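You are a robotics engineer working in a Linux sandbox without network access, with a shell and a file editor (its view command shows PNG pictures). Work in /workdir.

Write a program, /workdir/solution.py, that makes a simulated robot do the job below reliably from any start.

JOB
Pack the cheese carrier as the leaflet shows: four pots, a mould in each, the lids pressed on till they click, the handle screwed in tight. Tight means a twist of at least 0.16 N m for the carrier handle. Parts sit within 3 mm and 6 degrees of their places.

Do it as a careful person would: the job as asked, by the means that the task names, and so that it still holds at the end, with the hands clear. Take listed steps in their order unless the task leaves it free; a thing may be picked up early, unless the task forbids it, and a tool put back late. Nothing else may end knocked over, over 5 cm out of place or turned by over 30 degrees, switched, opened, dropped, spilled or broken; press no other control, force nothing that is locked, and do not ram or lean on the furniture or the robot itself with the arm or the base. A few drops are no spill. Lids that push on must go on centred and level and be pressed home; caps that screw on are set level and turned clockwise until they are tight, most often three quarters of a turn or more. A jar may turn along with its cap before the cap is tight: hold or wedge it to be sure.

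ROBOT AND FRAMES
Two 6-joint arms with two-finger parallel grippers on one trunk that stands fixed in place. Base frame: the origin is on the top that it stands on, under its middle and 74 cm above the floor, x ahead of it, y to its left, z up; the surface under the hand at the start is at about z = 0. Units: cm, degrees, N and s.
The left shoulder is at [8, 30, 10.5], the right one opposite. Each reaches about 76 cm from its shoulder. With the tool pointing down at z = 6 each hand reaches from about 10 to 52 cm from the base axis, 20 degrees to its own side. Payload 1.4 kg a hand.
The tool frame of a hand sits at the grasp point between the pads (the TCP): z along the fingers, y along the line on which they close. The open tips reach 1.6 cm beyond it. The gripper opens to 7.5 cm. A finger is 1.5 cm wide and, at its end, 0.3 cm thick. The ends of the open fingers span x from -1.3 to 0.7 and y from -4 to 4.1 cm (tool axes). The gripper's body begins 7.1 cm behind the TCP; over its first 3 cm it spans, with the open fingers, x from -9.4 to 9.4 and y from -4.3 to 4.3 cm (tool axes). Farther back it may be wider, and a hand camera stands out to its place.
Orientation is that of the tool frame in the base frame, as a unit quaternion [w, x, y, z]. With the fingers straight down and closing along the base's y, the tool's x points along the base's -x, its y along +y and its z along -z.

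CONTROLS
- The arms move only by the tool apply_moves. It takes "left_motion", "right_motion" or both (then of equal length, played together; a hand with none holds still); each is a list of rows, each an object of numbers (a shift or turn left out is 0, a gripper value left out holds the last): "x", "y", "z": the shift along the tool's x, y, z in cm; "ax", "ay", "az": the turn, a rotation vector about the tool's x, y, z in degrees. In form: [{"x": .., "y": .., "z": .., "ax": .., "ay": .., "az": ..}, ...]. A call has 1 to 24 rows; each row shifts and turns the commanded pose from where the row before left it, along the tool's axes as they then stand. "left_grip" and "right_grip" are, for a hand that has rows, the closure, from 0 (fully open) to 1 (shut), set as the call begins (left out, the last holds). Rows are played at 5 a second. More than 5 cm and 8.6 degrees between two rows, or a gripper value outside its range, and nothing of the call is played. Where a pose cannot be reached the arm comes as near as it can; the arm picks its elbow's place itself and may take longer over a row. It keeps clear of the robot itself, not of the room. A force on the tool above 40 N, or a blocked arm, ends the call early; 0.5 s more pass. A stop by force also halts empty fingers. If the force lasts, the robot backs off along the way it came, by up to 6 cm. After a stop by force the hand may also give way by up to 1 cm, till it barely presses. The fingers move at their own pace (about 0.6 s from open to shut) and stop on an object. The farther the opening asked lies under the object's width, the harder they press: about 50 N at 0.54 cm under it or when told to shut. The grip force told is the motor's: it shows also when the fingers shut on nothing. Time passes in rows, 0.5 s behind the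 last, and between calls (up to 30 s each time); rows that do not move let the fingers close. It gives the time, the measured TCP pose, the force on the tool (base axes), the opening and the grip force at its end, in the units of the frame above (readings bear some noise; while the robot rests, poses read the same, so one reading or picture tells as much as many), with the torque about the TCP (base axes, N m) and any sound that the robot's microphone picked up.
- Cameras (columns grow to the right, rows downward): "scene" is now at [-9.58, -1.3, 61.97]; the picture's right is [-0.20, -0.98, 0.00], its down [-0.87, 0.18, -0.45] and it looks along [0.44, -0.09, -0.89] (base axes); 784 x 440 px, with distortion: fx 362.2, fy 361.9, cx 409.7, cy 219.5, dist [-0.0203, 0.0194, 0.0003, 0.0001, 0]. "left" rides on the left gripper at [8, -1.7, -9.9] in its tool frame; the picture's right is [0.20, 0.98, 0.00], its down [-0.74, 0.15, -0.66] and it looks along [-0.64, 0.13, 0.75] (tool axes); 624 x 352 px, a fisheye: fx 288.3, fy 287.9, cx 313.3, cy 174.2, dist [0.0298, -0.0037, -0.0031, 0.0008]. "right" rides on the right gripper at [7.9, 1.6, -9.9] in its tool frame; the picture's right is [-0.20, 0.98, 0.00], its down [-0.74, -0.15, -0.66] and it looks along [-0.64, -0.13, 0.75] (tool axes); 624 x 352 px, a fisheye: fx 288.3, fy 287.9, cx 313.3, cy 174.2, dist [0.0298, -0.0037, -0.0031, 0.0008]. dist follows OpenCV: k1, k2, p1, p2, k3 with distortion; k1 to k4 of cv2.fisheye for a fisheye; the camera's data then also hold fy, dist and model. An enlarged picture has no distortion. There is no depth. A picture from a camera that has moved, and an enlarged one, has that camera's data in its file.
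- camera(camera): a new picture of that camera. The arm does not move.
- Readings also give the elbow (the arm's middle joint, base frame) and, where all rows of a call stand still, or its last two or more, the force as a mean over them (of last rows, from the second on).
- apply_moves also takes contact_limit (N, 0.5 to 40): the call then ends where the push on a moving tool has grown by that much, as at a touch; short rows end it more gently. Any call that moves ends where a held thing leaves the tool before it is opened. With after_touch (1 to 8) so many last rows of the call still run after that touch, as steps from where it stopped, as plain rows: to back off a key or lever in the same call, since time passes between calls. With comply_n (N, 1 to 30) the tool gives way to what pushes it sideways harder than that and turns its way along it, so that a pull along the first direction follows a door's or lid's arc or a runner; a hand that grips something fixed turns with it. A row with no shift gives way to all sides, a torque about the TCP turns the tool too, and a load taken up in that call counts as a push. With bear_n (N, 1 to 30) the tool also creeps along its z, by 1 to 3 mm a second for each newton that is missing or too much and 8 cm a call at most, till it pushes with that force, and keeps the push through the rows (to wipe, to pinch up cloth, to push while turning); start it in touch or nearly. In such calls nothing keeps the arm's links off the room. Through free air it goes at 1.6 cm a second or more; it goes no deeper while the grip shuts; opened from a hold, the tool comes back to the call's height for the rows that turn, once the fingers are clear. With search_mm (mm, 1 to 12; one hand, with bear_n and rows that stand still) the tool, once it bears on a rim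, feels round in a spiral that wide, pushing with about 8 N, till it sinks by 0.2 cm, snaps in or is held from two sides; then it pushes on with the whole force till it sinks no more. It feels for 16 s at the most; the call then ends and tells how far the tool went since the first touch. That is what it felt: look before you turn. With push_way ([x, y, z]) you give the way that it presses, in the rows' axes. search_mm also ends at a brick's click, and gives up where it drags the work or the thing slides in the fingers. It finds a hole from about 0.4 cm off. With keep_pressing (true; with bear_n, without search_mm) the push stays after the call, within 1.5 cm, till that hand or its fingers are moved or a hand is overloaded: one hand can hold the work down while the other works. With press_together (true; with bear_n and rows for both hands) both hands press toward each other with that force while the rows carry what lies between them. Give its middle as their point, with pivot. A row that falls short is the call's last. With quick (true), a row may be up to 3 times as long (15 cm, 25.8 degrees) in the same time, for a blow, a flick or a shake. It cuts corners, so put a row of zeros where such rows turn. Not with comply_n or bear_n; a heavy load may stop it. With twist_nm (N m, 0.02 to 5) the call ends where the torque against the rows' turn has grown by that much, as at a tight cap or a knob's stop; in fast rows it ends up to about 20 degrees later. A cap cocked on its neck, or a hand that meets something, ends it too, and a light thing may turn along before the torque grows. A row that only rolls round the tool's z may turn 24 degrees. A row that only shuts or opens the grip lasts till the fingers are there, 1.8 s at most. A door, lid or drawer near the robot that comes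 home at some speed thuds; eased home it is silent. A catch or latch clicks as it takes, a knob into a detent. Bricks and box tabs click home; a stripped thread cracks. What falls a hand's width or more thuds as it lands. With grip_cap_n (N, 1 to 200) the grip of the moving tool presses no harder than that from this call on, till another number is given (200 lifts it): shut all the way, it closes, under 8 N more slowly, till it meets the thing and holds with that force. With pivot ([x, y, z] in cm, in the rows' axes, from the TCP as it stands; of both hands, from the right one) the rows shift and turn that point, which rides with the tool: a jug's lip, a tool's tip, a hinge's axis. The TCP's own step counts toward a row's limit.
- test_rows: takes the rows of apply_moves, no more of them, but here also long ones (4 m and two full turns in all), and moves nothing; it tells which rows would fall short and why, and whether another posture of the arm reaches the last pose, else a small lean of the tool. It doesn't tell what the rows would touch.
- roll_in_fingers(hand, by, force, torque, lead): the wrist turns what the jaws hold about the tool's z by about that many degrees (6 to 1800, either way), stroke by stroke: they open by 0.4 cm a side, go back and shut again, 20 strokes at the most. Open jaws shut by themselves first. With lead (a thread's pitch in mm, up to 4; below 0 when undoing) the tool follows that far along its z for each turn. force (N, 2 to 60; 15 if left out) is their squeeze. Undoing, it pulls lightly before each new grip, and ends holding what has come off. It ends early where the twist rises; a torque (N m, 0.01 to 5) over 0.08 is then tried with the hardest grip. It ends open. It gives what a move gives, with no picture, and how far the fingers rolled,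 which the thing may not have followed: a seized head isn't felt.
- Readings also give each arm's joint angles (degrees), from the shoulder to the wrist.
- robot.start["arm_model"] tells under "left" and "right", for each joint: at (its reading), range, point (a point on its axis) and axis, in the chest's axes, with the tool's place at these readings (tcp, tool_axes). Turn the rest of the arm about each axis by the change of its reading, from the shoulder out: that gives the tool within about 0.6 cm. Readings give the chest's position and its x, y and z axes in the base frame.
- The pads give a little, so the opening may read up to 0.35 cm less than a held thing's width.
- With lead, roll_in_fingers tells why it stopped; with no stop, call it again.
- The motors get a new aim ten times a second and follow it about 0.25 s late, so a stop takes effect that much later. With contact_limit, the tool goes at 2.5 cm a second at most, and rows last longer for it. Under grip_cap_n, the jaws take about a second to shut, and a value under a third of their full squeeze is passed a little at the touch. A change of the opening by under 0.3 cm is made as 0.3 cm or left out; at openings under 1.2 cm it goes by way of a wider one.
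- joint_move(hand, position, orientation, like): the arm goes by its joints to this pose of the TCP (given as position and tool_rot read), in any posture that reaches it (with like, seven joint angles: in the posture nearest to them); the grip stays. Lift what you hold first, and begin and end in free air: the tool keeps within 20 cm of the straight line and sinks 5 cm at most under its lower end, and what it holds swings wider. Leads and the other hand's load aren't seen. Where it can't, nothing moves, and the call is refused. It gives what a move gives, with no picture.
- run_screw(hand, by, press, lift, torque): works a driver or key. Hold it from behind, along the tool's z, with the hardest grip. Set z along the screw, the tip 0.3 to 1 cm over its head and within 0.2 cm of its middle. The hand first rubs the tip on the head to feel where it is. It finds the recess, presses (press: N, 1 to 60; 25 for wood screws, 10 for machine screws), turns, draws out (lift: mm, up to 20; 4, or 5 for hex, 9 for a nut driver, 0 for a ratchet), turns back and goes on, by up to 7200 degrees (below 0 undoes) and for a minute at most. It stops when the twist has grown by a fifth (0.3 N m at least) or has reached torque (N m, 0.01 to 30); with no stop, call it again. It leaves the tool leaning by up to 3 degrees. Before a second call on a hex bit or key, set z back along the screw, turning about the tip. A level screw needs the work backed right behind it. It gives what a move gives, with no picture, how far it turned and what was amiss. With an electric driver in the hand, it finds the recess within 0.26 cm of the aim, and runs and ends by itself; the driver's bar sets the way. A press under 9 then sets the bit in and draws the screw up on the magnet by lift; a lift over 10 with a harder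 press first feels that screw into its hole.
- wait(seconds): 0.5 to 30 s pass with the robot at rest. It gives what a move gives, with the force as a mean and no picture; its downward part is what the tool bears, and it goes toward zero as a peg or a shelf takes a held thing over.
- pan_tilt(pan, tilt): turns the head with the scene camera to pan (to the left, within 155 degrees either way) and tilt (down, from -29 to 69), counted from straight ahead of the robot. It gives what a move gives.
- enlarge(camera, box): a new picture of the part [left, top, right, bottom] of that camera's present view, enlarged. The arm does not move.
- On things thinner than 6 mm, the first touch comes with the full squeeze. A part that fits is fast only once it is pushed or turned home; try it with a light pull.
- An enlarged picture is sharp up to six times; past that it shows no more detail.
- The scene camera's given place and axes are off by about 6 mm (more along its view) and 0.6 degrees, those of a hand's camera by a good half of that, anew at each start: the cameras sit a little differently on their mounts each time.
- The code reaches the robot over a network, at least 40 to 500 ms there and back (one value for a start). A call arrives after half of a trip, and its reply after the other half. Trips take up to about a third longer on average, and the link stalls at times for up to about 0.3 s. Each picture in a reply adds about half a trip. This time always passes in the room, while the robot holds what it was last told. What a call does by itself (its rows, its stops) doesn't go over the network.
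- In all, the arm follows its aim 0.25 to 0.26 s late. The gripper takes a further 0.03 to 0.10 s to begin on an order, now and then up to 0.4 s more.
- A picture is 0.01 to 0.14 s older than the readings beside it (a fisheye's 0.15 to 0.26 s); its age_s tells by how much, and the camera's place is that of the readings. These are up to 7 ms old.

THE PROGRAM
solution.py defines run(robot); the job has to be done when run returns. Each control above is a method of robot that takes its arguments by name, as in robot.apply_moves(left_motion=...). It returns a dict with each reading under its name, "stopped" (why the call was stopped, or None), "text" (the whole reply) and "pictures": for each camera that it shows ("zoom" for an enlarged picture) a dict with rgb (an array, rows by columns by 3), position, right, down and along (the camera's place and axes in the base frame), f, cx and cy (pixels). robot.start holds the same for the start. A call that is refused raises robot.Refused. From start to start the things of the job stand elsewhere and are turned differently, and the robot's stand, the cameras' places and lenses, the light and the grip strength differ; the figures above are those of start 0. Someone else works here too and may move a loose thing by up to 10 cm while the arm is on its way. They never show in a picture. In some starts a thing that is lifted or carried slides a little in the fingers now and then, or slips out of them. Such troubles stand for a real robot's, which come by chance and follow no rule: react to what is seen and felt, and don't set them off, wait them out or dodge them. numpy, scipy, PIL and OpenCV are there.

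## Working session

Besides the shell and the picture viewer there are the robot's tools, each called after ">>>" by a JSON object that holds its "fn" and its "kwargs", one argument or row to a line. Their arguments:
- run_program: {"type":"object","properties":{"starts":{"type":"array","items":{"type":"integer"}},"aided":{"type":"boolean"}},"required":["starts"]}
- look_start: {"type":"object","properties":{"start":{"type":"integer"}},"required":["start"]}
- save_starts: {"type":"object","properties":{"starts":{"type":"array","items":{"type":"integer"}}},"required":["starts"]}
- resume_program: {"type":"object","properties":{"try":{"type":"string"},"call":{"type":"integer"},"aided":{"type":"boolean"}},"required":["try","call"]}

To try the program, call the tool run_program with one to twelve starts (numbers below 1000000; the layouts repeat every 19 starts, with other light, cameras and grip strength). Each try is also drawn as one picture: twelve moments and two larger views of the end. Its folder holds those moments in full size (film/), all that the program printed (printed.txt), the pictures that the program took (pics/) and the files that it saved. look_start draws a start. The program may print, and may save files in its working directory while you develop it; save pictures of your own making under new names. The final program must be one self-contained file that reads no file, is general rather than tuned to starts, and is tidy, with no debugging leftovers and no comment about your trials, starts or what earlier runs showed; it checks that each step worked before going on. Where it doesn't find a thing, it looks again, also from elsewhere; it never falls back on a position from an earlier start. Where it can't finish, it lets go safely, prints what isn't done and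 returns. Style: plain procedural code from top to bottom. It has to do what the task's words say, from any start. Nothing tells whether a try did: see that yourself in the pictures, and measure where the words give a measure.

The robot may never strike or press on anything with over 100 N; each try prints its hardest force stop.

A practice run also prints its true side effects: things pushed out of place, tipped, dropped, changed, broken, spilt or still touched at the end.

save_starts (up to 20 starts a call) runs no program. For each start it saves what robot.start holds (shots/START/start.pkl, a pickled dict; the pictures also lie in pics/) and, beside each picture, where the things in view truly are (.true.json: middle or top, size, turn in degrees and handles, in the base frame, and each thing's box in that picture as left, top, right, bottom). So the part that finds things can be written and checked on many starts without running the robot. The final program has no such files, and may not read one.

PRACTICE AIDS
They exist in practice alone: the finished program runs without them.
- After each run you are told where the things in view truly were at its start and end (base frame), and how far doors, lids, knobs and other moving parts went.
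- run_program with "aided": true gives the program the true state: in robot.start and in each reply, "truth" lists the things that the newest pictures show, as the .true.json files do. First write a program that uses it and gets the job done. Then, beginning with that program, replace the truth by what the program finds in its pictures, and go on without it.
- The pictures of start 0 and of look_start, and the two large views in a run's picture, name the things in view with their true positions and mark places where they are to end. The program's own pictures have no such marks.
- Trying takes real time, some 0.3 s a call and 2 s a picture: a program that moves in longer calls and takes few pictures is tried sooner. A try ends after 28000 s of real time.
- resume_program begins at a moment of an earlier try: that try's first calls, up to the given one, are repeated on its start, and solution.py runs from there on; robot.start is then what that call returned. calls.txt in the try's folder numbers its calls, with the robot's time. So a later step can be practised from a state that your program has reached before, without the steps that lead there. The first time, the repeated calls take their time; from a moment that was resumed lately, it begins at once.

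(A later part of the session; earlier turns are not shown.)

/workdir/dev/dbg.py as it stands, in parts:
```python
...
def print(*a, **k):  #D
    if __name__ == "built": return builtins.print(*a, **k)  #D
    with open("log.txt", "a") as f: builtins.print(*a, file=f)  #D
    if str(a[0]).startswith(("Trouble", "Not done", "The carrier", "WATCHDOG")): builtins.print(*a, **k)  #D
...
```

View /workdir/runs/024_start427/film.png

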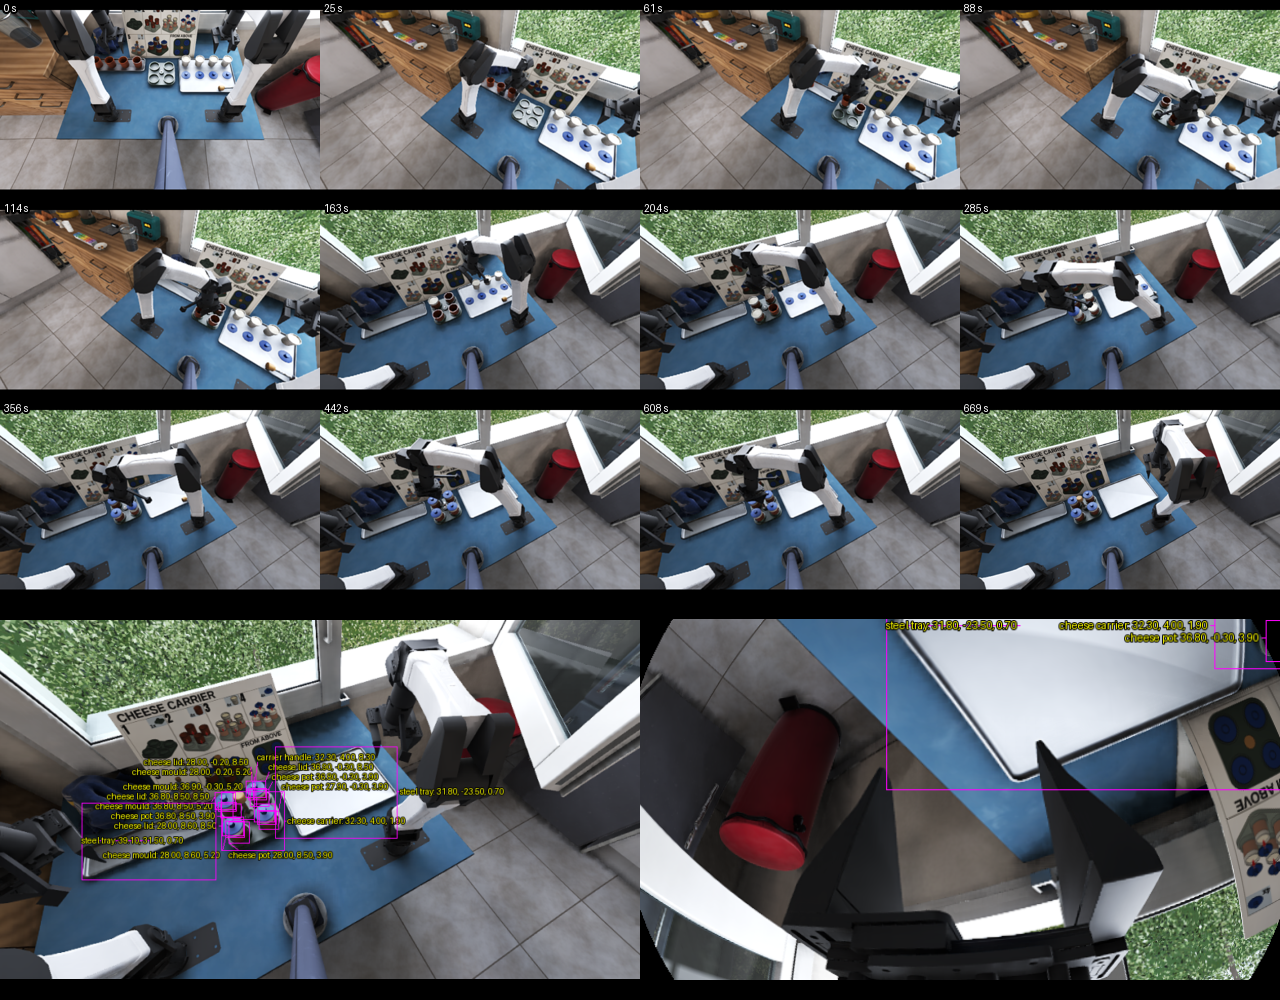

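View /tmp/ends.png

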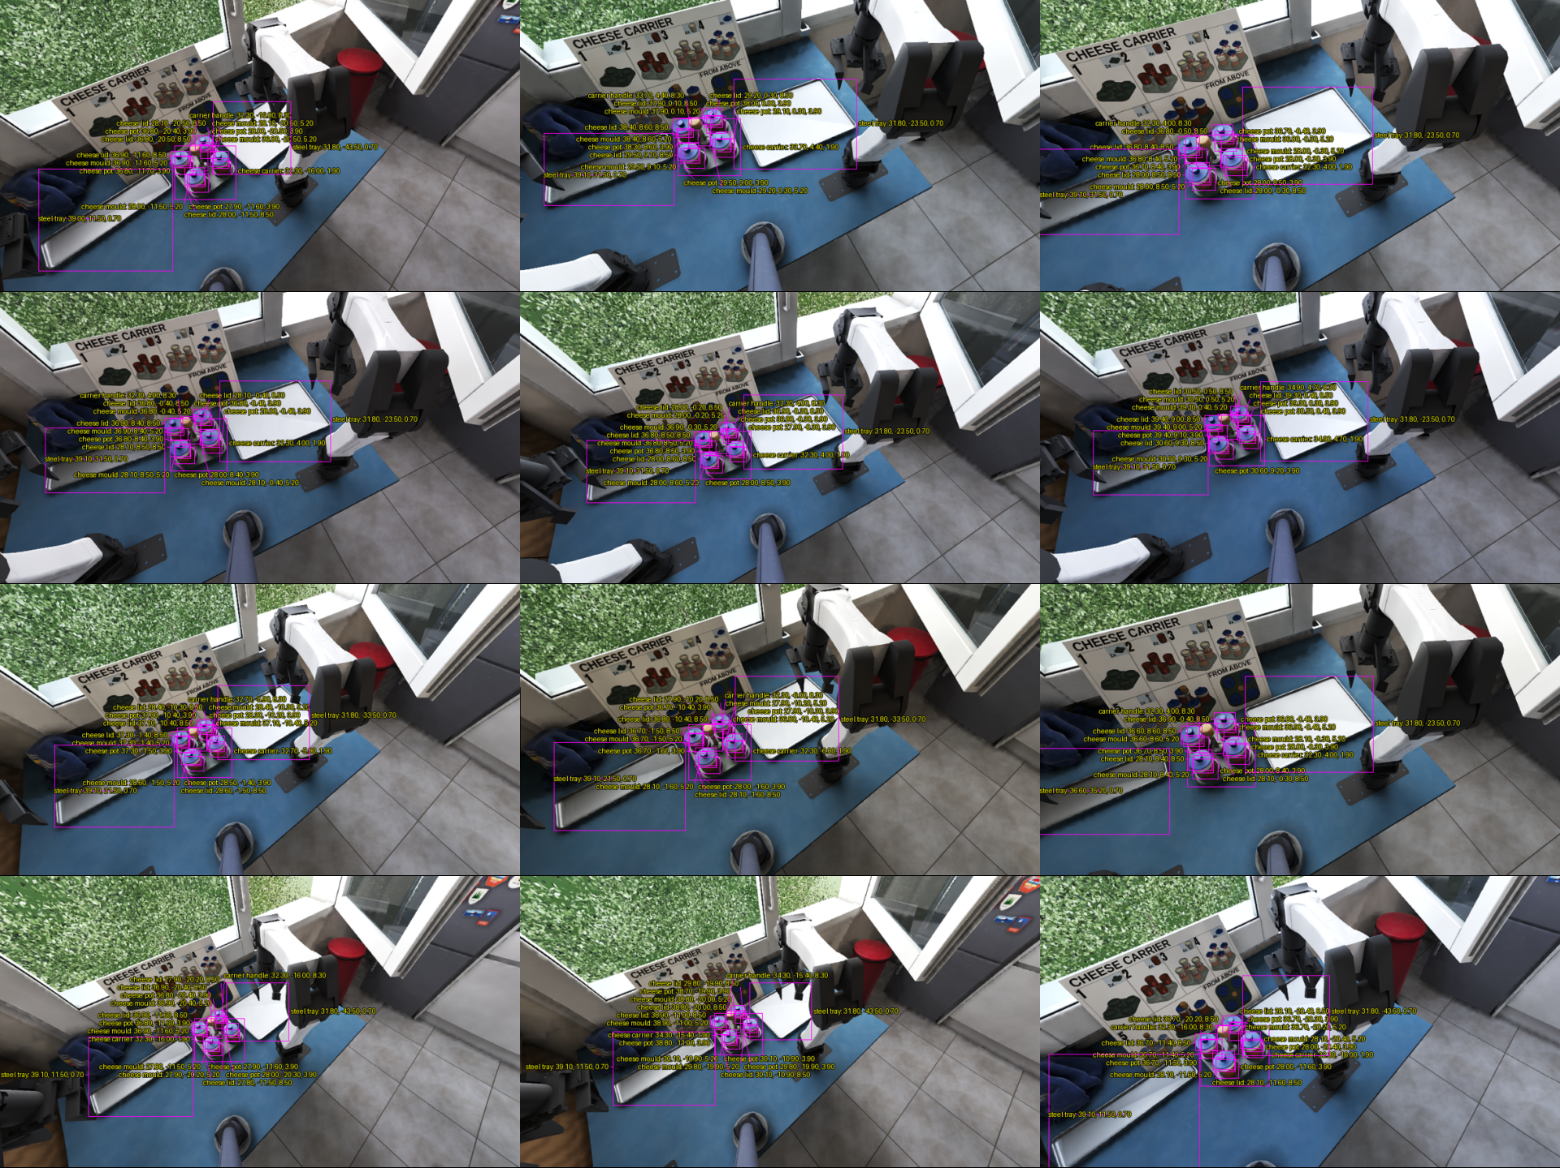

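>>> {"fn": "run_program", "kwargs": {
  "starts": [432,433,434,435,437,438,440,442,455,458,467,472],
  "aided": false
}}

```text
start 432: the program ran to its end; ended at 703 s after 398 calls; force stops 0; side effects: none; picture: runs/025_start432/film.png
truly, at the start (base frame, cm): cheese carrier middle [34.0, 4.4, 1.9], turned -90.0 degrees; cheese pot middle [39.1, 44.1, 3.1], turned -90.0 degrees; cheese mould middle [39.8, -10.9, 3.2], turned -90.0 degrees; cheese pot middle [39.1, 35.7, 3.1], turned -90.0 degrees; cheese mould middle [39.8, -19.3, 3.2], turned -90.0 degrees; cheese pot middle [38.2, 26.3, 3.1], turned 103.0 degrees; cheese mould middle [39.8, -27.7, 3.2], turned -90.0 degrees; cheese pot middle [39.1, 18.9, 3.1], turned -90.0 degrees; cheese mould middle [39.8, -36.1, 3.2], turned -90.0 degrees; cheese lid middle [31.3, -10.9, 1.7], turned -90.0 degrees; cheese lid middle [31.3, -19.3, 1.7], turned -90.0 degrees; cheese lid middle [32.7, -28.3, 1.7], turned 174.0 degrees; cheese lid middle [31.3, -36.1, 1.7], turned -90.0 degrees; carrier handle middle [17.8, -25.4, 1.8], turned -122.0 degrees; steel tray middle [39.1, 31.5, 0.7], turned -90.0 degrees; steel tray middle [31.8, -23.5, 0.7], turned -90.0 degrees
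truly, at the end (base frame, cm): cheese carrier middle [34.0, 4.4, 1.9], turned -90.0 degrees; cheese pot middle [29.7, 8.9, 3.9], turned -149.0 degrees; cheese mould middle [38.4, 8.8, 5.2], turned -71.0 degrees; cheese pot middle [29.6, 0.0, 3.9], turned -151.0 degrees; cheese mould middle [29.7, 9.0, 5.2], turned -47.0 degrees; cheese pot middle [38.4, 8.8, 3.9], turned 78.0 degrees; cheese mould middle [38.3, 0.0, 5.2], turned -55.0 degrees; cheese pot middle [38.4, 0.0, 3.9], turned -99.0 degrees; cheese mould middle [29.7, 0.0, 5.2], turned -29.0 degrees; cheese lid middle [38.4, 8.8, 8.5], turned -77.0 degrees; cheese lid middle [29.7, 9.0, 8.5], turned -54.0 degrees; cheese lid middle [38.3, 0.0, 8.5], turned -148.0 degrees; cheese lid middle [29.7, 0.0, 8.5], turned -25.0 degrees; carrier handle middle [34.0, 4.4, 8.3], turned -75.0 degrees; steel tray middle [31.8, -23.5, 0.7], turned -90.0 degrees; steel tray middle [39.1, 31.5, 0.7], turned -90.0 degrees
The carrier is packed.

start 433: the program ran to its end; ended at 665 s after 391 calls; force stops 0; side effects: none; picture: runs/025_start433/film.png
truly, at the start (base frame, cm): cheese carrier middle [32.5, 4.1, 1.9], turned -95.0 degrees; cheese pot middle [34.2, 48.0, 3.1], turned -84.0 degrees; cheese mould middle [39.8, -10.9, 3.2], turned -90.0 degrees; cheese pot middle [35.1, 39.7, 3.1], turned -84.0 degrees; cheese mould middle [39.8, -19.3, 3.2], turned -90.0 degrees; cheese pot middle [36.1, 31.3, 3.1], turned -84.0 degrees; cheese mould middle [39.8, -27.7, 3.2], turned -90.0 degrees; cheese pot middle [37.0, 23.0, 3.1], turned -84.0 degrees; cheese mould middle [39.8, -36.1, 3.2], turned -90.0 degrees; cheese lid middle [31.3, -10.9, 1.7], turned -90.0 degrees; cheese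 lid middle [31.3, -19.3, 1.7], turned -90.0 degrees; cheese lid middle [31.3, -27.7, 1.7], turned -90.0 degrees; cheese lid middle [31.3, -36.1, 1.7], turned -90.0 degrees; carrier handle middle [18.2, -34.2, 1.9], turned 103.0 degrees; steel tray middle [35.6, 35.5, 0.7], turned -84.0 degrees; steel tray middle [31.8, -23.5, 0.7], turned -90.0 degrees
truly, at the end (base frame, cm): cheese carrier middle [32.5, 4.1, 1.9], turned -95.0 degrees; cheese pot middle [28.5, 9.0, 3.9], turned -161.0 degrees; cheese mould middle [37.3, 8.2, 5.2], turned -70.0 degrees; cheese pot middle [27.7, 0.2, 3.9], turned -156.0 degrees; cheese mould middle [28.5, 9.1, 5.2], turned -48.0 degrees; cheese pot middle [37.3, 8.2, 3.9], turned -121.0 degrees; cheese mould middle [36.4, -0.5, 5.2], turned -50.0 degrees; cheese pot middle [36.4, -0.6, 3.9], turned -117.0 degrees; cheese mould middle [27.8, 0.1, 5.2], turned -24.0 degrees; cheese lid middle [37.3, 8.2, 8.5], turned -76.0 degrees; cheese lid middle [28.5, 9.1, 8.5], turned -53.0 degrees; cheese lid middle [36.4, -0.5, 8.5], turned -51.0 degrees; cheese lid middle [27.8, 0.1, 8.5], turned -22.0 degrees; carrier handle middle [32.5, 4.1, 8.3], turned -95.0 degrees; steel tray middle [35.6, 35.5, 0.7], turned -84.0 degrees; steel tray middle [31.8, -23.5, 0.7], turned -90.0 degrees
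The carrier is packed.

start 434: the program ran to its end; ended at 625 s after 396 calls; force stops 0; side effects: none; picture: runs/025_start434/film.png
truly, at the start (base frame, cm): cheese carrier middle [32.3, 4.0, 1.9], turned -90.0 degrees; cheese pot middle [39.1, 44.1, 3.1], turned -90.0 degrees; cheese mould middle [39.8, -10.9, 3.2], turned -90.0 degrees; cheese pot middle [39.1, 35.7, 3.1], turned -90.0 degrees; cheese mould middle [39.8, -19.3, 3.2], turned -90.0 degrees; cheese pot middle [39.1, 27.3, 3.1], turned -90.0 degrees; cheese mould middle [41.4, -28.6, 3.2], turned -15.0 degrees; cheese pot middle [39.1, 18.9, 3.1], turned -90.0 degrees; cheese mould middle [39.8, -36.1, 3.2], turned -90.0 degrees; cheese lid middle [31.3, -10.9, 1.7], turned -90.0 degrees; cheese lid middle [31.3, -19.3, 1.7], turned -90.0 degrees; cheese lid middle [31.3, -27.7, 1.7], turned -90.0 degrees; cheese lid middle [31.3, -36.1, 1.7], turned -90.0 degrees; carrier handle middle [23.3, -38.1, 2.1], turned -8.0 degrees; steel tray middle [39.1, 31.5, 0.7], turned -90.0 degrees; steel tray middle [31.8, -23.5, 0.7], turned -90.0 degrees
truly, at the end (base frame, cm): cheese carrier middle [32.3, 4.0, 1.9], turned -90.0 degrees; cheese pot middle [28.0, 8.4, 3.9], turned -156.0 degrees; cheese mould middle [36.8, 8.5, 5.2], turned -69.0 degrees; cheese pot middle [28.0, -0.4, 3.9], turned -168.0 degrees; cheese mould middle [28.0, 8.5, 5.2], turned -46.0 degrees; cheese pot middle [36.7, 8.5, 3.9], turned -119.0 degrees; cheese mould middle [36.9, -0.4, 5.2], turned 12.0 degrees; cheese pot middle [36.8, -0.4, 3.9], turned -116.0 degrees; cheese mould middle [28.1, -0.5, 5.2], turned -25.0 degrees; cheese lid middle [36.8, 8.5, 8.5], turned -76.0 degrees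; cheese lid middle [28.0, 8.5, 8.5], turned -52.0 degrees; cheese lid middle [36.9, -0.4, 8.5], turned -51.0 degrees; cheese lid middle [28.1, -0.5, 8.5], turned -97.0 degrees; carrier handle middle [32.3, 4.0, 8.3], turned -73.0 degrees; steel tray middle [39.1, 31.5, 0.7], turned -90.0 degrees; steel tray middle [31.8, -23.5, 0.7], turned -90.0 degrees
The carrier is packed.

start 435: the program ran to its end; ended at 617 s after 397 calls; force stops 0; side effects: none; picture: runs/025_start435/film.png
truly, at the start (base frame, cm): cheese carrier middle [32.9, 3.5, 1.9], turned -93.0 degrees; cheese pot middle [38.1, 45.1, 3.1], turned -68.0 degrees; cheese mould middle [39.8, -10.9, 3.2], turned -90.0 degrees; cheese pot middle [39.1, 35.7, 3.1], turned -90.0 degrees; cheese mould middle [39.8, -19.3, 3.2], turned -90.0 degrees; cheese pot middle [37.9, 27.7, 3.1], turned 21.0 degrees; cheese mould middle [39.8, -27.7, 3.2], turned -90.0 degrees; cheese pot middle [39.1, 18.9, 3.1], turned -90.0 degrees; cheese mould middle [40.6, -37.3, 3.2], turned 82.0 degrees; cheese lid middle [31.3, -10.9, 1.7], turned -90.0 degrees; cheese lid middle [31.3, -19.3, 1.7], turned -90.0 degrees; cheese lid middle [31.3, -27.7, 1.7], turned -90.0 degrees; cheese lid middle [31.3, -36.1, 1.7], turned -90.0 degrees; carrier handle middle [23.8, -33.4, 2.1], turned -75.0 degrees; steel tray middle [39.1, 31.5, 0.7], turned -90.0 degrees; steel tray middle [31.8, -23.5, 0.7], turned -90.0 degrees
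truly, at the end (base frame, cm): cheese carrier middle [32.8, 3.5, 1.9], turned -93.0 degrees; cheese pot middle [28.7, 8.3, 3.9], turned -136.0 degrees; cheese mould middle [37.7, 7.7, 5.2], turned -70.0 degrees; cheese pot middle [28.2, -0.5, 3.9], turned -154.0 degrees; cheese mould middle [28.7, 8.4, 5.2], turned -49.0 degrees; cheese pot middle [37.6, 7.7, 3.9], turned -26.0 degrees; cheese mould middle [37.2, -1.1, 5.2], turned -51.0 degrees; cheese pot middle [37.1, -1.1, 3.9], turned -119.0 degrees; cheese mould middle [28.2, -0.4, 5.2], turned 153.0 degrees; cheese lid middle [37.7, 7.7, 8.5], turned -76.0 degrees; cheese lid middle [28.7, 8.4, 8.5], turned -54.0 degrees; cheese lid middle [37.2, -1.1, 8.5], turned -53.0 degrees; cheese lid middle [28.2, -0.4, 8.5], turned -24.0 degrees; carrier handle middle [32.8, 3.5, 8.3], turned -74.0 degrees; steel tray middle [31.8, -23.5, 0.7], turned -90.0 degrees; steel tray middle [39.1, 31.5, 0.7], turned -90.0 degrees
Trouble: the mould slipped out of the fingers
The carrier is packed.

start 437: the program ran to its end; ended at 609 s after 392 calls; force stops 0; side effects: none; picture: runs/025_start437/film.png
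truly, at the start (base frame, cm): cheese carrier middle [33.4, -6.1, 1.9], turned -95.0 degrees; cheese pot middle [38.1, 39.3, 3.1], turned -96.0 degrees; cheese mould middle [39.8, -20.9, 3.2], turned -90.0 degrees; cheese pot middle [37.4, 29.5, 3.1], turned -10.0 degrees; cheese mould middle [39.8, -29.3, 3.2], turned -90.0 degrees; cheese pot middle [36.5, 22.6, 3.1], turned -96.0 degrees; cheese mould middle [39.8, -37.7, 3.2], turned -90.0 degrees; cheese pot middle [35.7, 14.3, 3.1], turned -96.0 degrees; cheese mould middle [39.8, -46.1, 3.2], turned -90.0 degrees; cheese lid middle [31.3, -20.9, 1.7], turned -90.0 degrees; cheese lid middle [31.3, -29.3, 1.7], turned -90.0 degrees; cheese lid middle [31.3, -37.7, 1.7], turned -90.0 degrees; cheese lid middle [31.3, -46.0, 1.7], turned -90.0 degrees; carrier handle middle [24.8, -45.3, 2.0], turned 51.0 degrees; steel tray middle [36.9, 26.8, 0.7], turned -96.0 degrees; steel tray middle [31.8, -33.5, 0.7], turned -90.0 degrees
truly, at the end (base frame, cm): cheese carrier middle [33.4, -6.1, 1.9], turned -95.0 degrees; cheese pot middle [29.5, -1.3, 3.9], turned -164.0 degrees; cheese mould middle [38.4, -2.0, 5.2], turned -64.0 degrees; cheese pot middle [38.3, -2.1, 3.9], turned -52.0 degrees; cheese mould middle [29.6, -1.4, 5.2], turned -43.0 degrees; cheese pot middle [28.6, -9.9, 3.9], turned -114.0 degrees; cheese mould middle [37.6, -10.8, 5.2], turned -33.0 degrees; cheese pot middle [37.5, -10.9, 3.9], turned -122.0 degrees; cheese mould middle [28.7, -10.0, 5.2], turned -28.0 degrees; cheese lid middle [38.4, -2.0, 8.5], turned -69.0 degrees; cheese lid middle [29.6, -1.4, 8.5], turned -43.0 degrees; cheese lid middle [37.6, -10.8, 8.5], turned -44.0 degrees; cheese lid middle [28.7, -10.0,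 8.5], turned -19.0 degrees; carrier handle middle [33.4, -6.1, 8.3], turned -80.0 degrees; steel tray middle [31.8, -33.5, 0.7], turned -90.0 degrees; steel tray middle [36.9, 26.8, 0.7], turned -96.0 degrees
The carrier is packed.

start 438: the program ran to its end; ended at 2305 s after 1179 calls; force stops 0; side effects: none; picture: runs/025_start438/film.png
truly, at the start (base frame, cm): cheese carrier middle [35.1, 4.4, 1.9], turned -92.0 degrees; cheese pot middle [40.7, 43.5, 3.1], turned 94.0 degrees; cheese mould middle [39.8, -10.9, 3.2], turned -90.0 degrees; cheese pot middle [39.1, 35.7, 3.1], turned -90.0 degrees; cheese mould middle [39.8, -19.3, 3.2], turned -90.0 degrees; cheese pot middle [39.1, 27.3, 3.1], turned -90.0 degrees; cheese mould middle [39.8, -27.7, 3.2], turned -90.0 degrees; cheese pot middle [39.1, 18.9, 3.1], turned -90.0 degrees; cheese mould middle [39.8, -36.1, 3.2], turned -90.0 degrees; cheese lid middle [31.3, -10.9, 1.7], turned -90.0 degrees; cheese lid middle [31.3, -19.3, 1.7], turned -90.0 degrees; cheese lid middle [31.3, -27.7, 1.7], turned -90.0 degrees; cheese lid middle [31.3, -36.1, 1.7], turned -90.0 degrees; carrier handle middle [21.3, -37.2, 2.0], turned 167.0 degrees; steel tray middle [39.1, 31.5, 0.7], turned -90.0 degrees; steel tray middle [31.8, -23.5, 0.7], turned -90.0 degrees
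truly, at the end (base frame, cm): cheese carrier middle [35.3, 4.6, 1.9], turned -92.0 degrees; cheese pot middle [31.2, 9.2, 3.9], turned 30.0 degrees; cheese mould middle [41.2, -10.0, 3.1], turned 118.0 degrees; cheese pot middle [30.8, 0.4, 3.9], turned -169.0 degrees; cheese mould middle [31.2, 9.1, 5.2], turned -51.0 degrees; cheese pot middle [39.9, 9.0, 3.9], turned -123.0 degrees; cheese mould middle [39.4, 0.2, 5.2], turned -51.0 degrees; cheese pot middle [39.5, 0.1, 3.9], turned -111.0 degrees; cheese mould middle [30.8, 0.5, 5.2], turned -36.0 degrees; cheese lid middle [37.9, -10.0, 3.6], turned 113.0 degrees; cheese lid middle [34.8, -5.6, 2.1], turned -103.0 degrees; cheese lid middle [32.8, -11.2, 1.7], turned -54.0 degrees; cheese lid middle [31.3, -19.2, 3.3], turned -66.0 degrees; carrier handle middle [21.3, -37.2, 2.0], turned -112.0 degrees; steel tray middle [31.9, -23.4, 0.7], turned -90.0 degrees; steel tray middle [39.1, 31.5, 0.7], turned -90.0 degrees
Trouble: the lid does not sit right
Trouble: a move was cut short (stopped in row 5 (right hand): the arm was blocked; the commanded pose is now the measured one)
Trouble: the carrier is no longer where it was seen
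Trouble: the carrier is no longer where it was seen
Trouble: the right arm fell short
Trouble: the lid has turned too far in the fingers
Trouble: the right arm fell short
Trouble: the lid does not go into its place
Trouble: the right arm fell short
Trouble: a move was cut short (stopped in row 6 (right hand): the arm was blocked; the commanded pose is now the measured one)
Trouble: the lid has turned too far in the fingers
Trouble: a move was cut short (stopped in row 5 (right hand): the arm was blocked; the commanded pose is now the measured one)
Trouble: a move was cut short (stopped in row 6 (right hand): the arm was blocked; the commanded pose is now the measured one)
Trouble: the lid has turned too far in the fingers
Trouble: the carrier is no longer where it was seen
Trouble: the carrier is no longer where it was seen
Trouble: a move was cut short (stopped in row 5 (right hand): the arm was blocked; the commanded pose is now the measured one)
Not done: 4 lid, 1 handle

start 440: the program ran to its end; ended at 602 s after 387 calls; force stops 0; side effects: none; picture: runs/025_start440/film.png
truly, at the start (base frame, cm): cheese carrier middle [33.7, 4.2, 1.9], turned -96.0 degrees; cheese pot middle [33.1, 48.3, 3.1], turned -82.0 degrees; cheese mould middle [39.8, -10.9, 3.2], turned -90.0 degrees; cheese pot middle [34.3, 40.0, 3.1], turned -82.0 degrees; cheese mould middle [39.8, -19.3, 3.2], turned -90.0 degrees; cheese pot middle [35.5, 31.7, 3.1], turned -82.0 degrees; cheese mould middle [38.1, -27.2, 3.2], turned 51.0 degrees; cheese pot middle [36.6, 23.4, 3.1], turned -82.0 degrees; cheese mould middle [39.8, -36.1, 3.2], turned -90.0 degrees; cheese lid middle [31.3, -10.9, 1.7], turned -90.0 degrees; cheese lid middle [31.3, -19.3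, 1.7], turned -90.0 degrees; cheese lid middle [28.0, -27.0, 1.7], turned 107.0 degrees; cheese lid middle [31.3, -36.1, 1.7], turned -90.0 degrees; carrier handle middle [23.4, -34.3, 2.1], turned 87.0 degrees; steel tray middle [34.9, 35.9, 0.7], turned -82.0 degrees; steel tray middle [31.8, -23.5, 0.7], turned -90.0 degrees
truly, at the end (base frame, cm): cheese carrier middle [33.7, 4.2, 1.9], turned -96.0 degrees; cheese pot middle [29.9, 9.1, 3.9], turned -157.0 degrees; cheese mould middle [38.7, 8.1, 5.2], turned -70.0 degrees; cheese pot middle [29.0, 0.3, 3.9], turned -153.0 degrees; cheese mould middle [30.0, 9.1, 5.2], turned -49.0 degrees; cheese pot middle [38.6, 8.1, 3.9], turned -119.0 degrees; cheese mould middle [37.8, -0.6, 5.2], turned 88.0 degrees; cheese pot middle [37.7, -0.6, 3.9], turned -114.0 degrees; cheese mould middle [29.1, 0.4, 5.2], turned -28.0 degrees; cheese lid middle [38.7, 8.1, 8.5], turned -77.0 degrees; cheese lid middle [30.0, 9.1, 8.5], turned -55.0 degrees; cheese lid middle [37.8, -0.6, 8.5], turned 140.0 degrees; cheese lid middle [29.1, 0.4, 8.5], turned -26.0 degrees; carrier handle middle [33.7, 4.2, 8.3], turned -94.0 degrees; steel tray middle [34.9, 35.9, 0.7], turned -82.0 degrees; steel tray middle [31.8, -23.5, 0.7], turned -90.0 degrees
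The carrier is packed.

start 442: the program ran to its end; ended at 627 s after 404 calls; force stops 0; side effects: none; picture: runs/025_start442/film.png
truly, at the start (base frame, cm): cheese carrier middle [32.3, -1.0, 1.9], turned -90.0 degrees; cheese pot middle [39.1, 39.1, 3.1], turned -90.0 degrees; cheese mould middle [39.8, -15.9, 3.2], turned -90.0 degrees; cheese pot middle [39.1, 30.7, 3.1], turned -90.0 degrees; cheese mould middle [39.8, -24.3, 3.2], turned -90.0 degrees; cheese pot middle [39.1, 22.3, 3.1], turned -90.0 degrees; cheese mould middle [39.8, -32.7, 3.2], turned -90.0 degrees; cheese pot middle [39.1, 13.9, 3.1], turned -90.0 degrees; cheese mould middle [39.8, -41.1, 3.2], turned -90.0 degrees; cheese lid middle [31.3, -15.9, 1.7], turned -90.0 degrees; cheese lid middle [31.3, -24.3, 1.7], turned -90.0 degrees; cheese lid middle [31.3, -32.7, 1.7], turned -90.0 degrees; cheese lid middle [31.3, -41.1, 1.7], turned -90.0 degrees; carrier handle middle [22.7, -38.2, 2.1], turned 100.0 degrees; steel tray middle [39.1, 26.5, 0.7], turned -90.0 degrees; steel tray middle [31.8, -28.5, 0.7], turned -90.0 degrees
truly, at the end (base frame, cm): cheese carrier middle [32.3, -1.0, 1.9], turned -90.0 degrees; cheese pot middle [27.9, 3.5, 3.9], turned -153.0 degrees; cheese mould middle [36.8, 3.4, 5.2], turned -68.0 degrees; cheese pot middle [36.8, 3.4, 3.9], turned -130.0 degrees; cheese mould middle [27.8, 3.6, 5.2], turned -41.0 degrees; cheese pot middle [27.8, -5.4, 3.9], turned -133.0 degrees; cheese mould middle [36.8, -5.2, 5.2], turned -48.0 degrees; cheese pot middle [36.7, -5.3, 3.9], turned -115.0 degrees; cheese mould middle [27.8, -5.3, 5.2], turned -24.0 degrees; cheese lid middle [36.8, 3.4, 8.5], turned -72.0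 degrees; cheese lid middle [27.8, 3.6, 8.5], turned -46.0 degrees; cheese lid middle [36.8, -5.2, 8.5], turned -45.0 degrees; cheese lid middle [27.8, -5.3, 8.5], turned -19.0 degrees; carrier handle middle [32.3, -1.0, 8.3], turned -86.0 degrees; steel tray middle [31.8, -28.5, 0.7], turned -90.0 degrees; steel tray middle [39.1, 26.5, 0.7], turned -90.0 degrees
The carrier is packed.

start 455: the program ran to its end; ended at 673 s after 454 calls; force stops 0; side effects: none; picture: runs/025_start455/film.png
truly, at the start (base frame, cm): cheese carrier middle [32.3, -16.0, 1.9], turned -90.0 degrees; cheese pot middle [37.1, 23.6, 3.1], turned -95.0 degrees; cheese mould middle [39.8, -30.9, 3.2], turned -90.0 degrees; cheese pot middle [39.1, 15.7, 3.1], turned -90.0 degrees; cheese mould middle [39.8, -39.3, 3.2], turned -90.0 degrees; cheese pot middle [39.1, 7.3, 3.1], turned -90.0 degrees; cheese mould middle [39.8, -47.7, 3.2], turned -90.0 degrees; cheese pot middle [39.1, -1.1, 3.1], turned -90.0 degrees; cheese mould middle [39.8, -56.1, 3.2], turned -90.0 degrees; cheese lid middle [31.3, -30.9, 1.7], turned -90.0 degrees; cheese lid middle [31.3, -39.3, 1.7], turned -90.0 degrees; cheese lid middle [25.4, -48.2, 1.7], turned 113.0 degrees; cheese lid middle [31.3, -56.1, 1.7], turned -90.0 degrees; carrier handle middle [4.6, -49.6, 1.5], turned -125.0 degrees; blue t-shirt middle [56.9, 21.6, 3.3], its own corners (two of the hem, then the upper outer ends) [[50.4, 21.4, 0.1], [55.8, 21.0, 0.1], [60.5, 11.8, 0.1], [51.6, 28.9, 0.1]], the middle of its top edge [63.6, 20.5, 0.2], 18% lying open; steel tray middle [39.1, 11.5, 0.7], turned -90.0 degrees
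truly, at the end (base frame, cm): cheese carrier middle [32.3, -16.0, 1.9], turned -90.0 degrees; cheese pot middle [28.0, -11.7, 3.9], turned -146.0 degrees; cheese mould middle [36.7, -11.5, 5.2], turned -58.0 degrees; cheese pot middle [36.7, -11.6, 3.9], turned -91.0 degrees; cheese mould middle [36.5, -20.4, 5.2], turned -58.0 degrees; cheese pot middle [27.9, -20.5, 3.9], turned -122.0 degrees; cheese mould middle [28.1, -11.7, 5.2], turned -23.0 degrees; cheese pot middle [36.6, -20.4, 3.9], turned -107.0 degrees; cheese mould middle [27.9, -20.6, 5.2], turned -28.0 degrees; cheese lid middle [36.7, -11.5, 8.5], turned -57.0 degrees; cheese lid middle [36.5, -20.4, 8.5], turned -53.0 degrees; cheese lid middle [28.1, -11.7, 8.5], turned -164.0 degrees; cheese lid middle [27.9, -20.6, 8.5], turned -20.0 degrees; carrier handle middle [32.3, -16.0, 8.3], turned -127.0 degrees; steel tray middle [31.8, -43.5, 0.7], turned -90.0 degrees; steel tray middle [39.1, 11.5, 0.7], turned -90.0 degrees
The carrier is packed.

start 458: the program ran to its end; ended at 852 s after 441 calls; force stops 0; side effects: none; picture: runs/025_start458/film.png
truly, at the start (base frame, cm): cheese carrier middle [34.3, -15.4, 1.9], turned -91.0 degrees; cheese pot middle [39.1, 24.1, 3.1], turned -90.0 degrees; cheese mould middle [39.8, -30.9, 3.2], turned -90.0 degrees; cheese pot middle [37.7, 15.6, 3.1], turned 31.0 degrees; cheese mould middle [39.8, -39.3, 3.2], turned -90.0 degrees; cheese pot middle [39.1, 7.3, 3.1], turned -90.0 degrees; cheese mould middle [39.8, -47.7, 3.2], turned -90.0 degrees; cheese pot middle [39.1, -1.1, 3.1], turned -90.0 degrees; cheese mould middle [39.8, -56.1, 3.2], turned -90.0 degrees; cheese lid middle [31.3, -30.9, 1.7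], turned -90.0 degrees; cheese lid middle [31.3, -39.3, 1.7], turned -90.0 degrees; cheese lid middle [25.4, -48.0, 1.7], turned 92.0 degrees; cheese lid middle [31.3, -56.1, 1.7], turned -90.0 degrees; carrier handle middle [3.5, -49.6, 1.5], turned -100.0 degrees; blue t-shirt middle [56.9, 21.6, 3.3], its own corners (two of the hem, then the upper outer ends) [[50.4, 21.4, 0.1], [55.8, 21.0, 0.1], [60.5, 11.8, 0.1], [51.6, 28.9, 0.1]], the middle of its top edge [63.6, 20.5, 0.2], 18% lying open; steel tray middle [39.1, 11.5, 0.7], turned -90.0 degrees
truly, at the end (base frame, cm): cheese carrier middle [34.3, -15.4, 1.9], turned -91.0 degrees; cheese pot middle [30.0, -10.8, 3.9], turned -140.0 degrees; cheese mould middle [38.7, -11.0, 5.2], turned -58.0 degrees; cheese pot middle [38.8, -11.0, 3.9], turned 6.0 degrees; cheese mould middle [38.8, -19.7, 5.2], turned -58.0 degrees; cheese pot middle [30.0, -19.8, 3.9], turned -119.0 degrees; cheese mould middle [30.0, -10.8, 5.2], turned -24.0 degrees; cheese pot middle [38.7, -19.8, 3.9], turned -100.0 degrees; cheese mould middle [30.0, -19.8, 5.2], turned -28.0 degrees; cheese lid middle [38.7, -11.0, 8.5], turned -58.0 degrees; cheese lid middle [38.8, -19.7, 8.5], turned -53.0 degrees; cheese lid middle [30.0, -10.8, 8.5], turned 173.0 degrees; cheese lid middle [30.0, -19.8, 8.5], turned -20.0 degrees; carrier handle middle [34.3, -15.4, 8.3], turned -67.0 degrees; steel tray middle [31.8, -43.5, 0.7], turned -90.0 degrees; steel tray middle [39.1, 11.5, 0.7], turned -90.0 degrees
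The carrier is packed.

start 467: the program ran to its end; ended at 1324 s after 318 calls; force stops 0; side effects: none; picture: runs/025_start467/film.png
truly, at the start (base frame, cm): cheese carrier middle [32.7, -5.9, 1.9], turned -91.0 degrees; cheese pot middle [37.8, 33.4, 3.1], turned 29.0 degrees; cheese mould middle [39.8, -20.9, 3.2], turned -90.0 degrees; cheese pot middle [39.1, 25.7, 3.1], turned -90.0 degrees; cheese mould middle [39.8, -29.3, 3.2], turned -90.0 degrees; cheese pot middle [39.1, 17.3, 3.1], turned -90.0 degrees; cheese mould middle [39.8, -37.7, 3.2], turned -90.0 degrees; cheese pot middle [39.1, 8.9, 3.1], turned -90.0 degrees; cheese mould middle [39.8, -46.1, 3.2], turned -90.0 degrees; cheese lid middle [31.3, -20.9, 1.7], turned -90.0 degrees; cheese lid middle [31.3, -29.3, 1.7], turned -90.0 degrees; cheese lid middle [31.3, -37.7, 1.7], turned -90.0 degrees; cheese lid middle [31.3, -46.1, 1.7], turned -90.0 degrees; carrier handle middle [9.8, -46.7, 1.5], turned -100.0 degrees; steel tray middle [39.1, 21.5, 0.7], turned -90.0 degrees; steel tray middle [31.8, -33.5, 0.7], turned -90.0 degrees
truly, at the end (base frame, cm): cheese carrier middle [32.7, -5.9, 1.9], turned -91.0 degrees; cheese pot middle [28.4, -1.6, 3.9], turned -35.0 degrees; cheese mould middle [39.8, -20.9, 3.2], turned -90.0 degrees; cheese pot middle [37.3, -1.6, 3.9], turned -116.0 degrees; cheese mould middle [37.3, -1.7, 5.2], turned -48.0 degrees; cheese pot middle [28.3, -10.3, 3.9], turned -131.0 degrees; cheese mould middle [28.4, -1.6, 5.2], turned -35.0 degrees; cheese pot middle [37.1, -10.5, 3.9], turned -109.0 degrees; cheese mould middle [37.1, -10.5, 5.2], turned -32.0 degrees; cheese lid middle [31.3, -20.9, 1.7], turned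 -90.0 degrees; cheese lid middle [31.3, -29.3, 1.7], turned -90.0 degrees; cheese lid middle [31.3, -37.7, 1.7], turned -90.0 degrees; cheese lid middle [31.3, -46.1, 1.7], turned -90.0 degrees; carrier handle middle [9.8, -46.7, 1.5], turned -100.0 degrees; steel tray middle [31.8, -33.5, 0.7], turned -90.0 degrees; steel tray middle [39.1, 21.5, 0.7], turned -90.0 degrees
Trouble: no mould is to be seen
Trouble: no mould is to be seen
Trouble: no mould is to be seen
Trouble: no mould is to be seen
Not done: 1 mould, 4 lid, 1 handle

start 472: the program ran to its end; ended at 642 s after 388 calls; force stops 0; side effects: none; picture: runs/025_start472/film.png
truly, at the start (base frame, cm): cheese carrier middle [32.3, 4.0, 1.9], turned -90.0 degrees; cheese pot middle [39.1, 44.1, 3.1], turned -90.0 degrees; cheese mould middle [39.8, -10.9, 3.2], turned -90.0 degrees; cheese pot middle [39.1, 35.7, 3.1], turned -90.0 degrees; cheese mould middle [39.8, -19.3, 3.2], turned -90.0 degrees; cheese pot middle [39.1, 27.3, 3.1], turned -90.0 degrees; cheese mould middle [41.4, -28.6, 3.2], turned -15.0 degrees; cheese pot middle [39.1, 18.9, 3.1], turned -90.0 degrees; cheese mould middle [39.8, -36.1, 3.2], turned -90.0 degrees; cheese lid middle [31.3, -10.9, 1.7], turned -90.0 degrees; cheese lid middle [31.3, -19.3, 1.7], turned -90.0 degrees; cheese lid middle [31.3, -27.7, 1.7], turned -90.0 degrees; cheese lid middle [31.3, -36.1, 1.7], turned -90.0 degrees; carrier handle middle [23.3, -38.1, 2.1], turned -8.0 degrees; steel tray middle [39.1, 31.5, 0.7], turned -90.0 degrees; steel tray middle [31.8, -23.5, 0.7], turned -90.0 degrees
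truly, at the end (base frame, cm): cheese carrier middle [32.3, 4.0, 1.9], turned -90.0 degrees; cheese pot middle [27.9, 8.4, 3.9], turned -158.0 degrees; cheese mould middle [36.8, 8.5, 5.2], turned -69.0 degrees; cheese pot middle [27.9, -0.3, 3.9], turned -153.0 degrees; cheese mould middle [28.0, 8.5, 5.2], turned -50.0 degrees; cheese pot middle [36.8, 8.4, 3.9], turned -119.0 degrees; cheese mould middle [36.9, -0.4, 5.2], turned 13.0 degrees; cheese pot middle [36.8, -0.4, 3.9], turned -116.0 degrees; cheese mould middle [28.0, -0.3, 5.2], turned -25.0 degrees; cheese lid middle [36.8, 8.5, 8.5], turned -77.0 degrees; cheese lid middle [28.0, 8.5, 8.5], turned -53.0 degrees; cheese lid middle [36.9, -0.4, 8.5], turned -50.0 degrees; cheese lid middle [28.0, -0.3, 8.5], turned -68.0 degrees; carrier handle middle [32.3, 4.0, 8.3], turned -73.0 degrees; steel tray middle [31.8, -23.5, 0.7], turned -90.0 degrees; steel tray middle [39.1, 31.5, 0.7], turned -90.0 degrees
The carrier is packed.
```

```bash
cd /workdir/runs; timeout 25 python - <<'E'
import glob,json,cv2,numpy as np
def rows(d):
    calls=[l.split() for l in open(d+'/calls.txt') if 'enlarge' in l]
    pics=sorted(glob.glob(d+'/pics/*_zoom.png'),key=lambda p:int(p.split('/')[-1].split('_')[0]))
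    return list(zip(calls[::-1],pics[::-1]))[::-1]
def sheet(sel,out):
    t=[]
    for c,p in sel:
        im=cv2.imread(p); k=390/max(im.shape[:2]); im=cv2.resize(im,None,fx=k,fy=k); z=np.zeros((390,390,3),np.uint8); z[:im.shape[0],:im.shape[1]]=im[:390,:390]
        cv2.putText(z,c[0]+' '+c[1],(4,16),0,.55,(0,255,255),2); t.append(z)
    t+=[np.zeros_like(t[0])]*(-len(t)%4)
    cv2.imwrite(out,np.vstack([np.hstack(t[k:k+4]) for k in range(0,len(t),4)]))
a=[r for r in rows('025_start438') if 150<=int(r[0][0])<=235]; print([c[0] for c,p in a]); sheet(a[:16],'/tmp/a438.png')
b=[r for r in rows('025_start467') if 76<=int(r[0][0])<=175]; print([c[0] for c,p in b]); sheet(b[:8]+b[-14:-6],'/tmp/a467.png')
E
```

```text
['151', '157', '159', '166', '168', '170', '176', '179', '190', '194', '196', '201', '203', '215', '226', '229', '231', '233']
['83', '86', '89', '91', '94', '96', '98', '102', '105', '111', '113', '116', '118', '121', '123', '126', '128', '130', '136', '139', '147', '150', '152', '154', '158', '161', '169', '172', '175']
```

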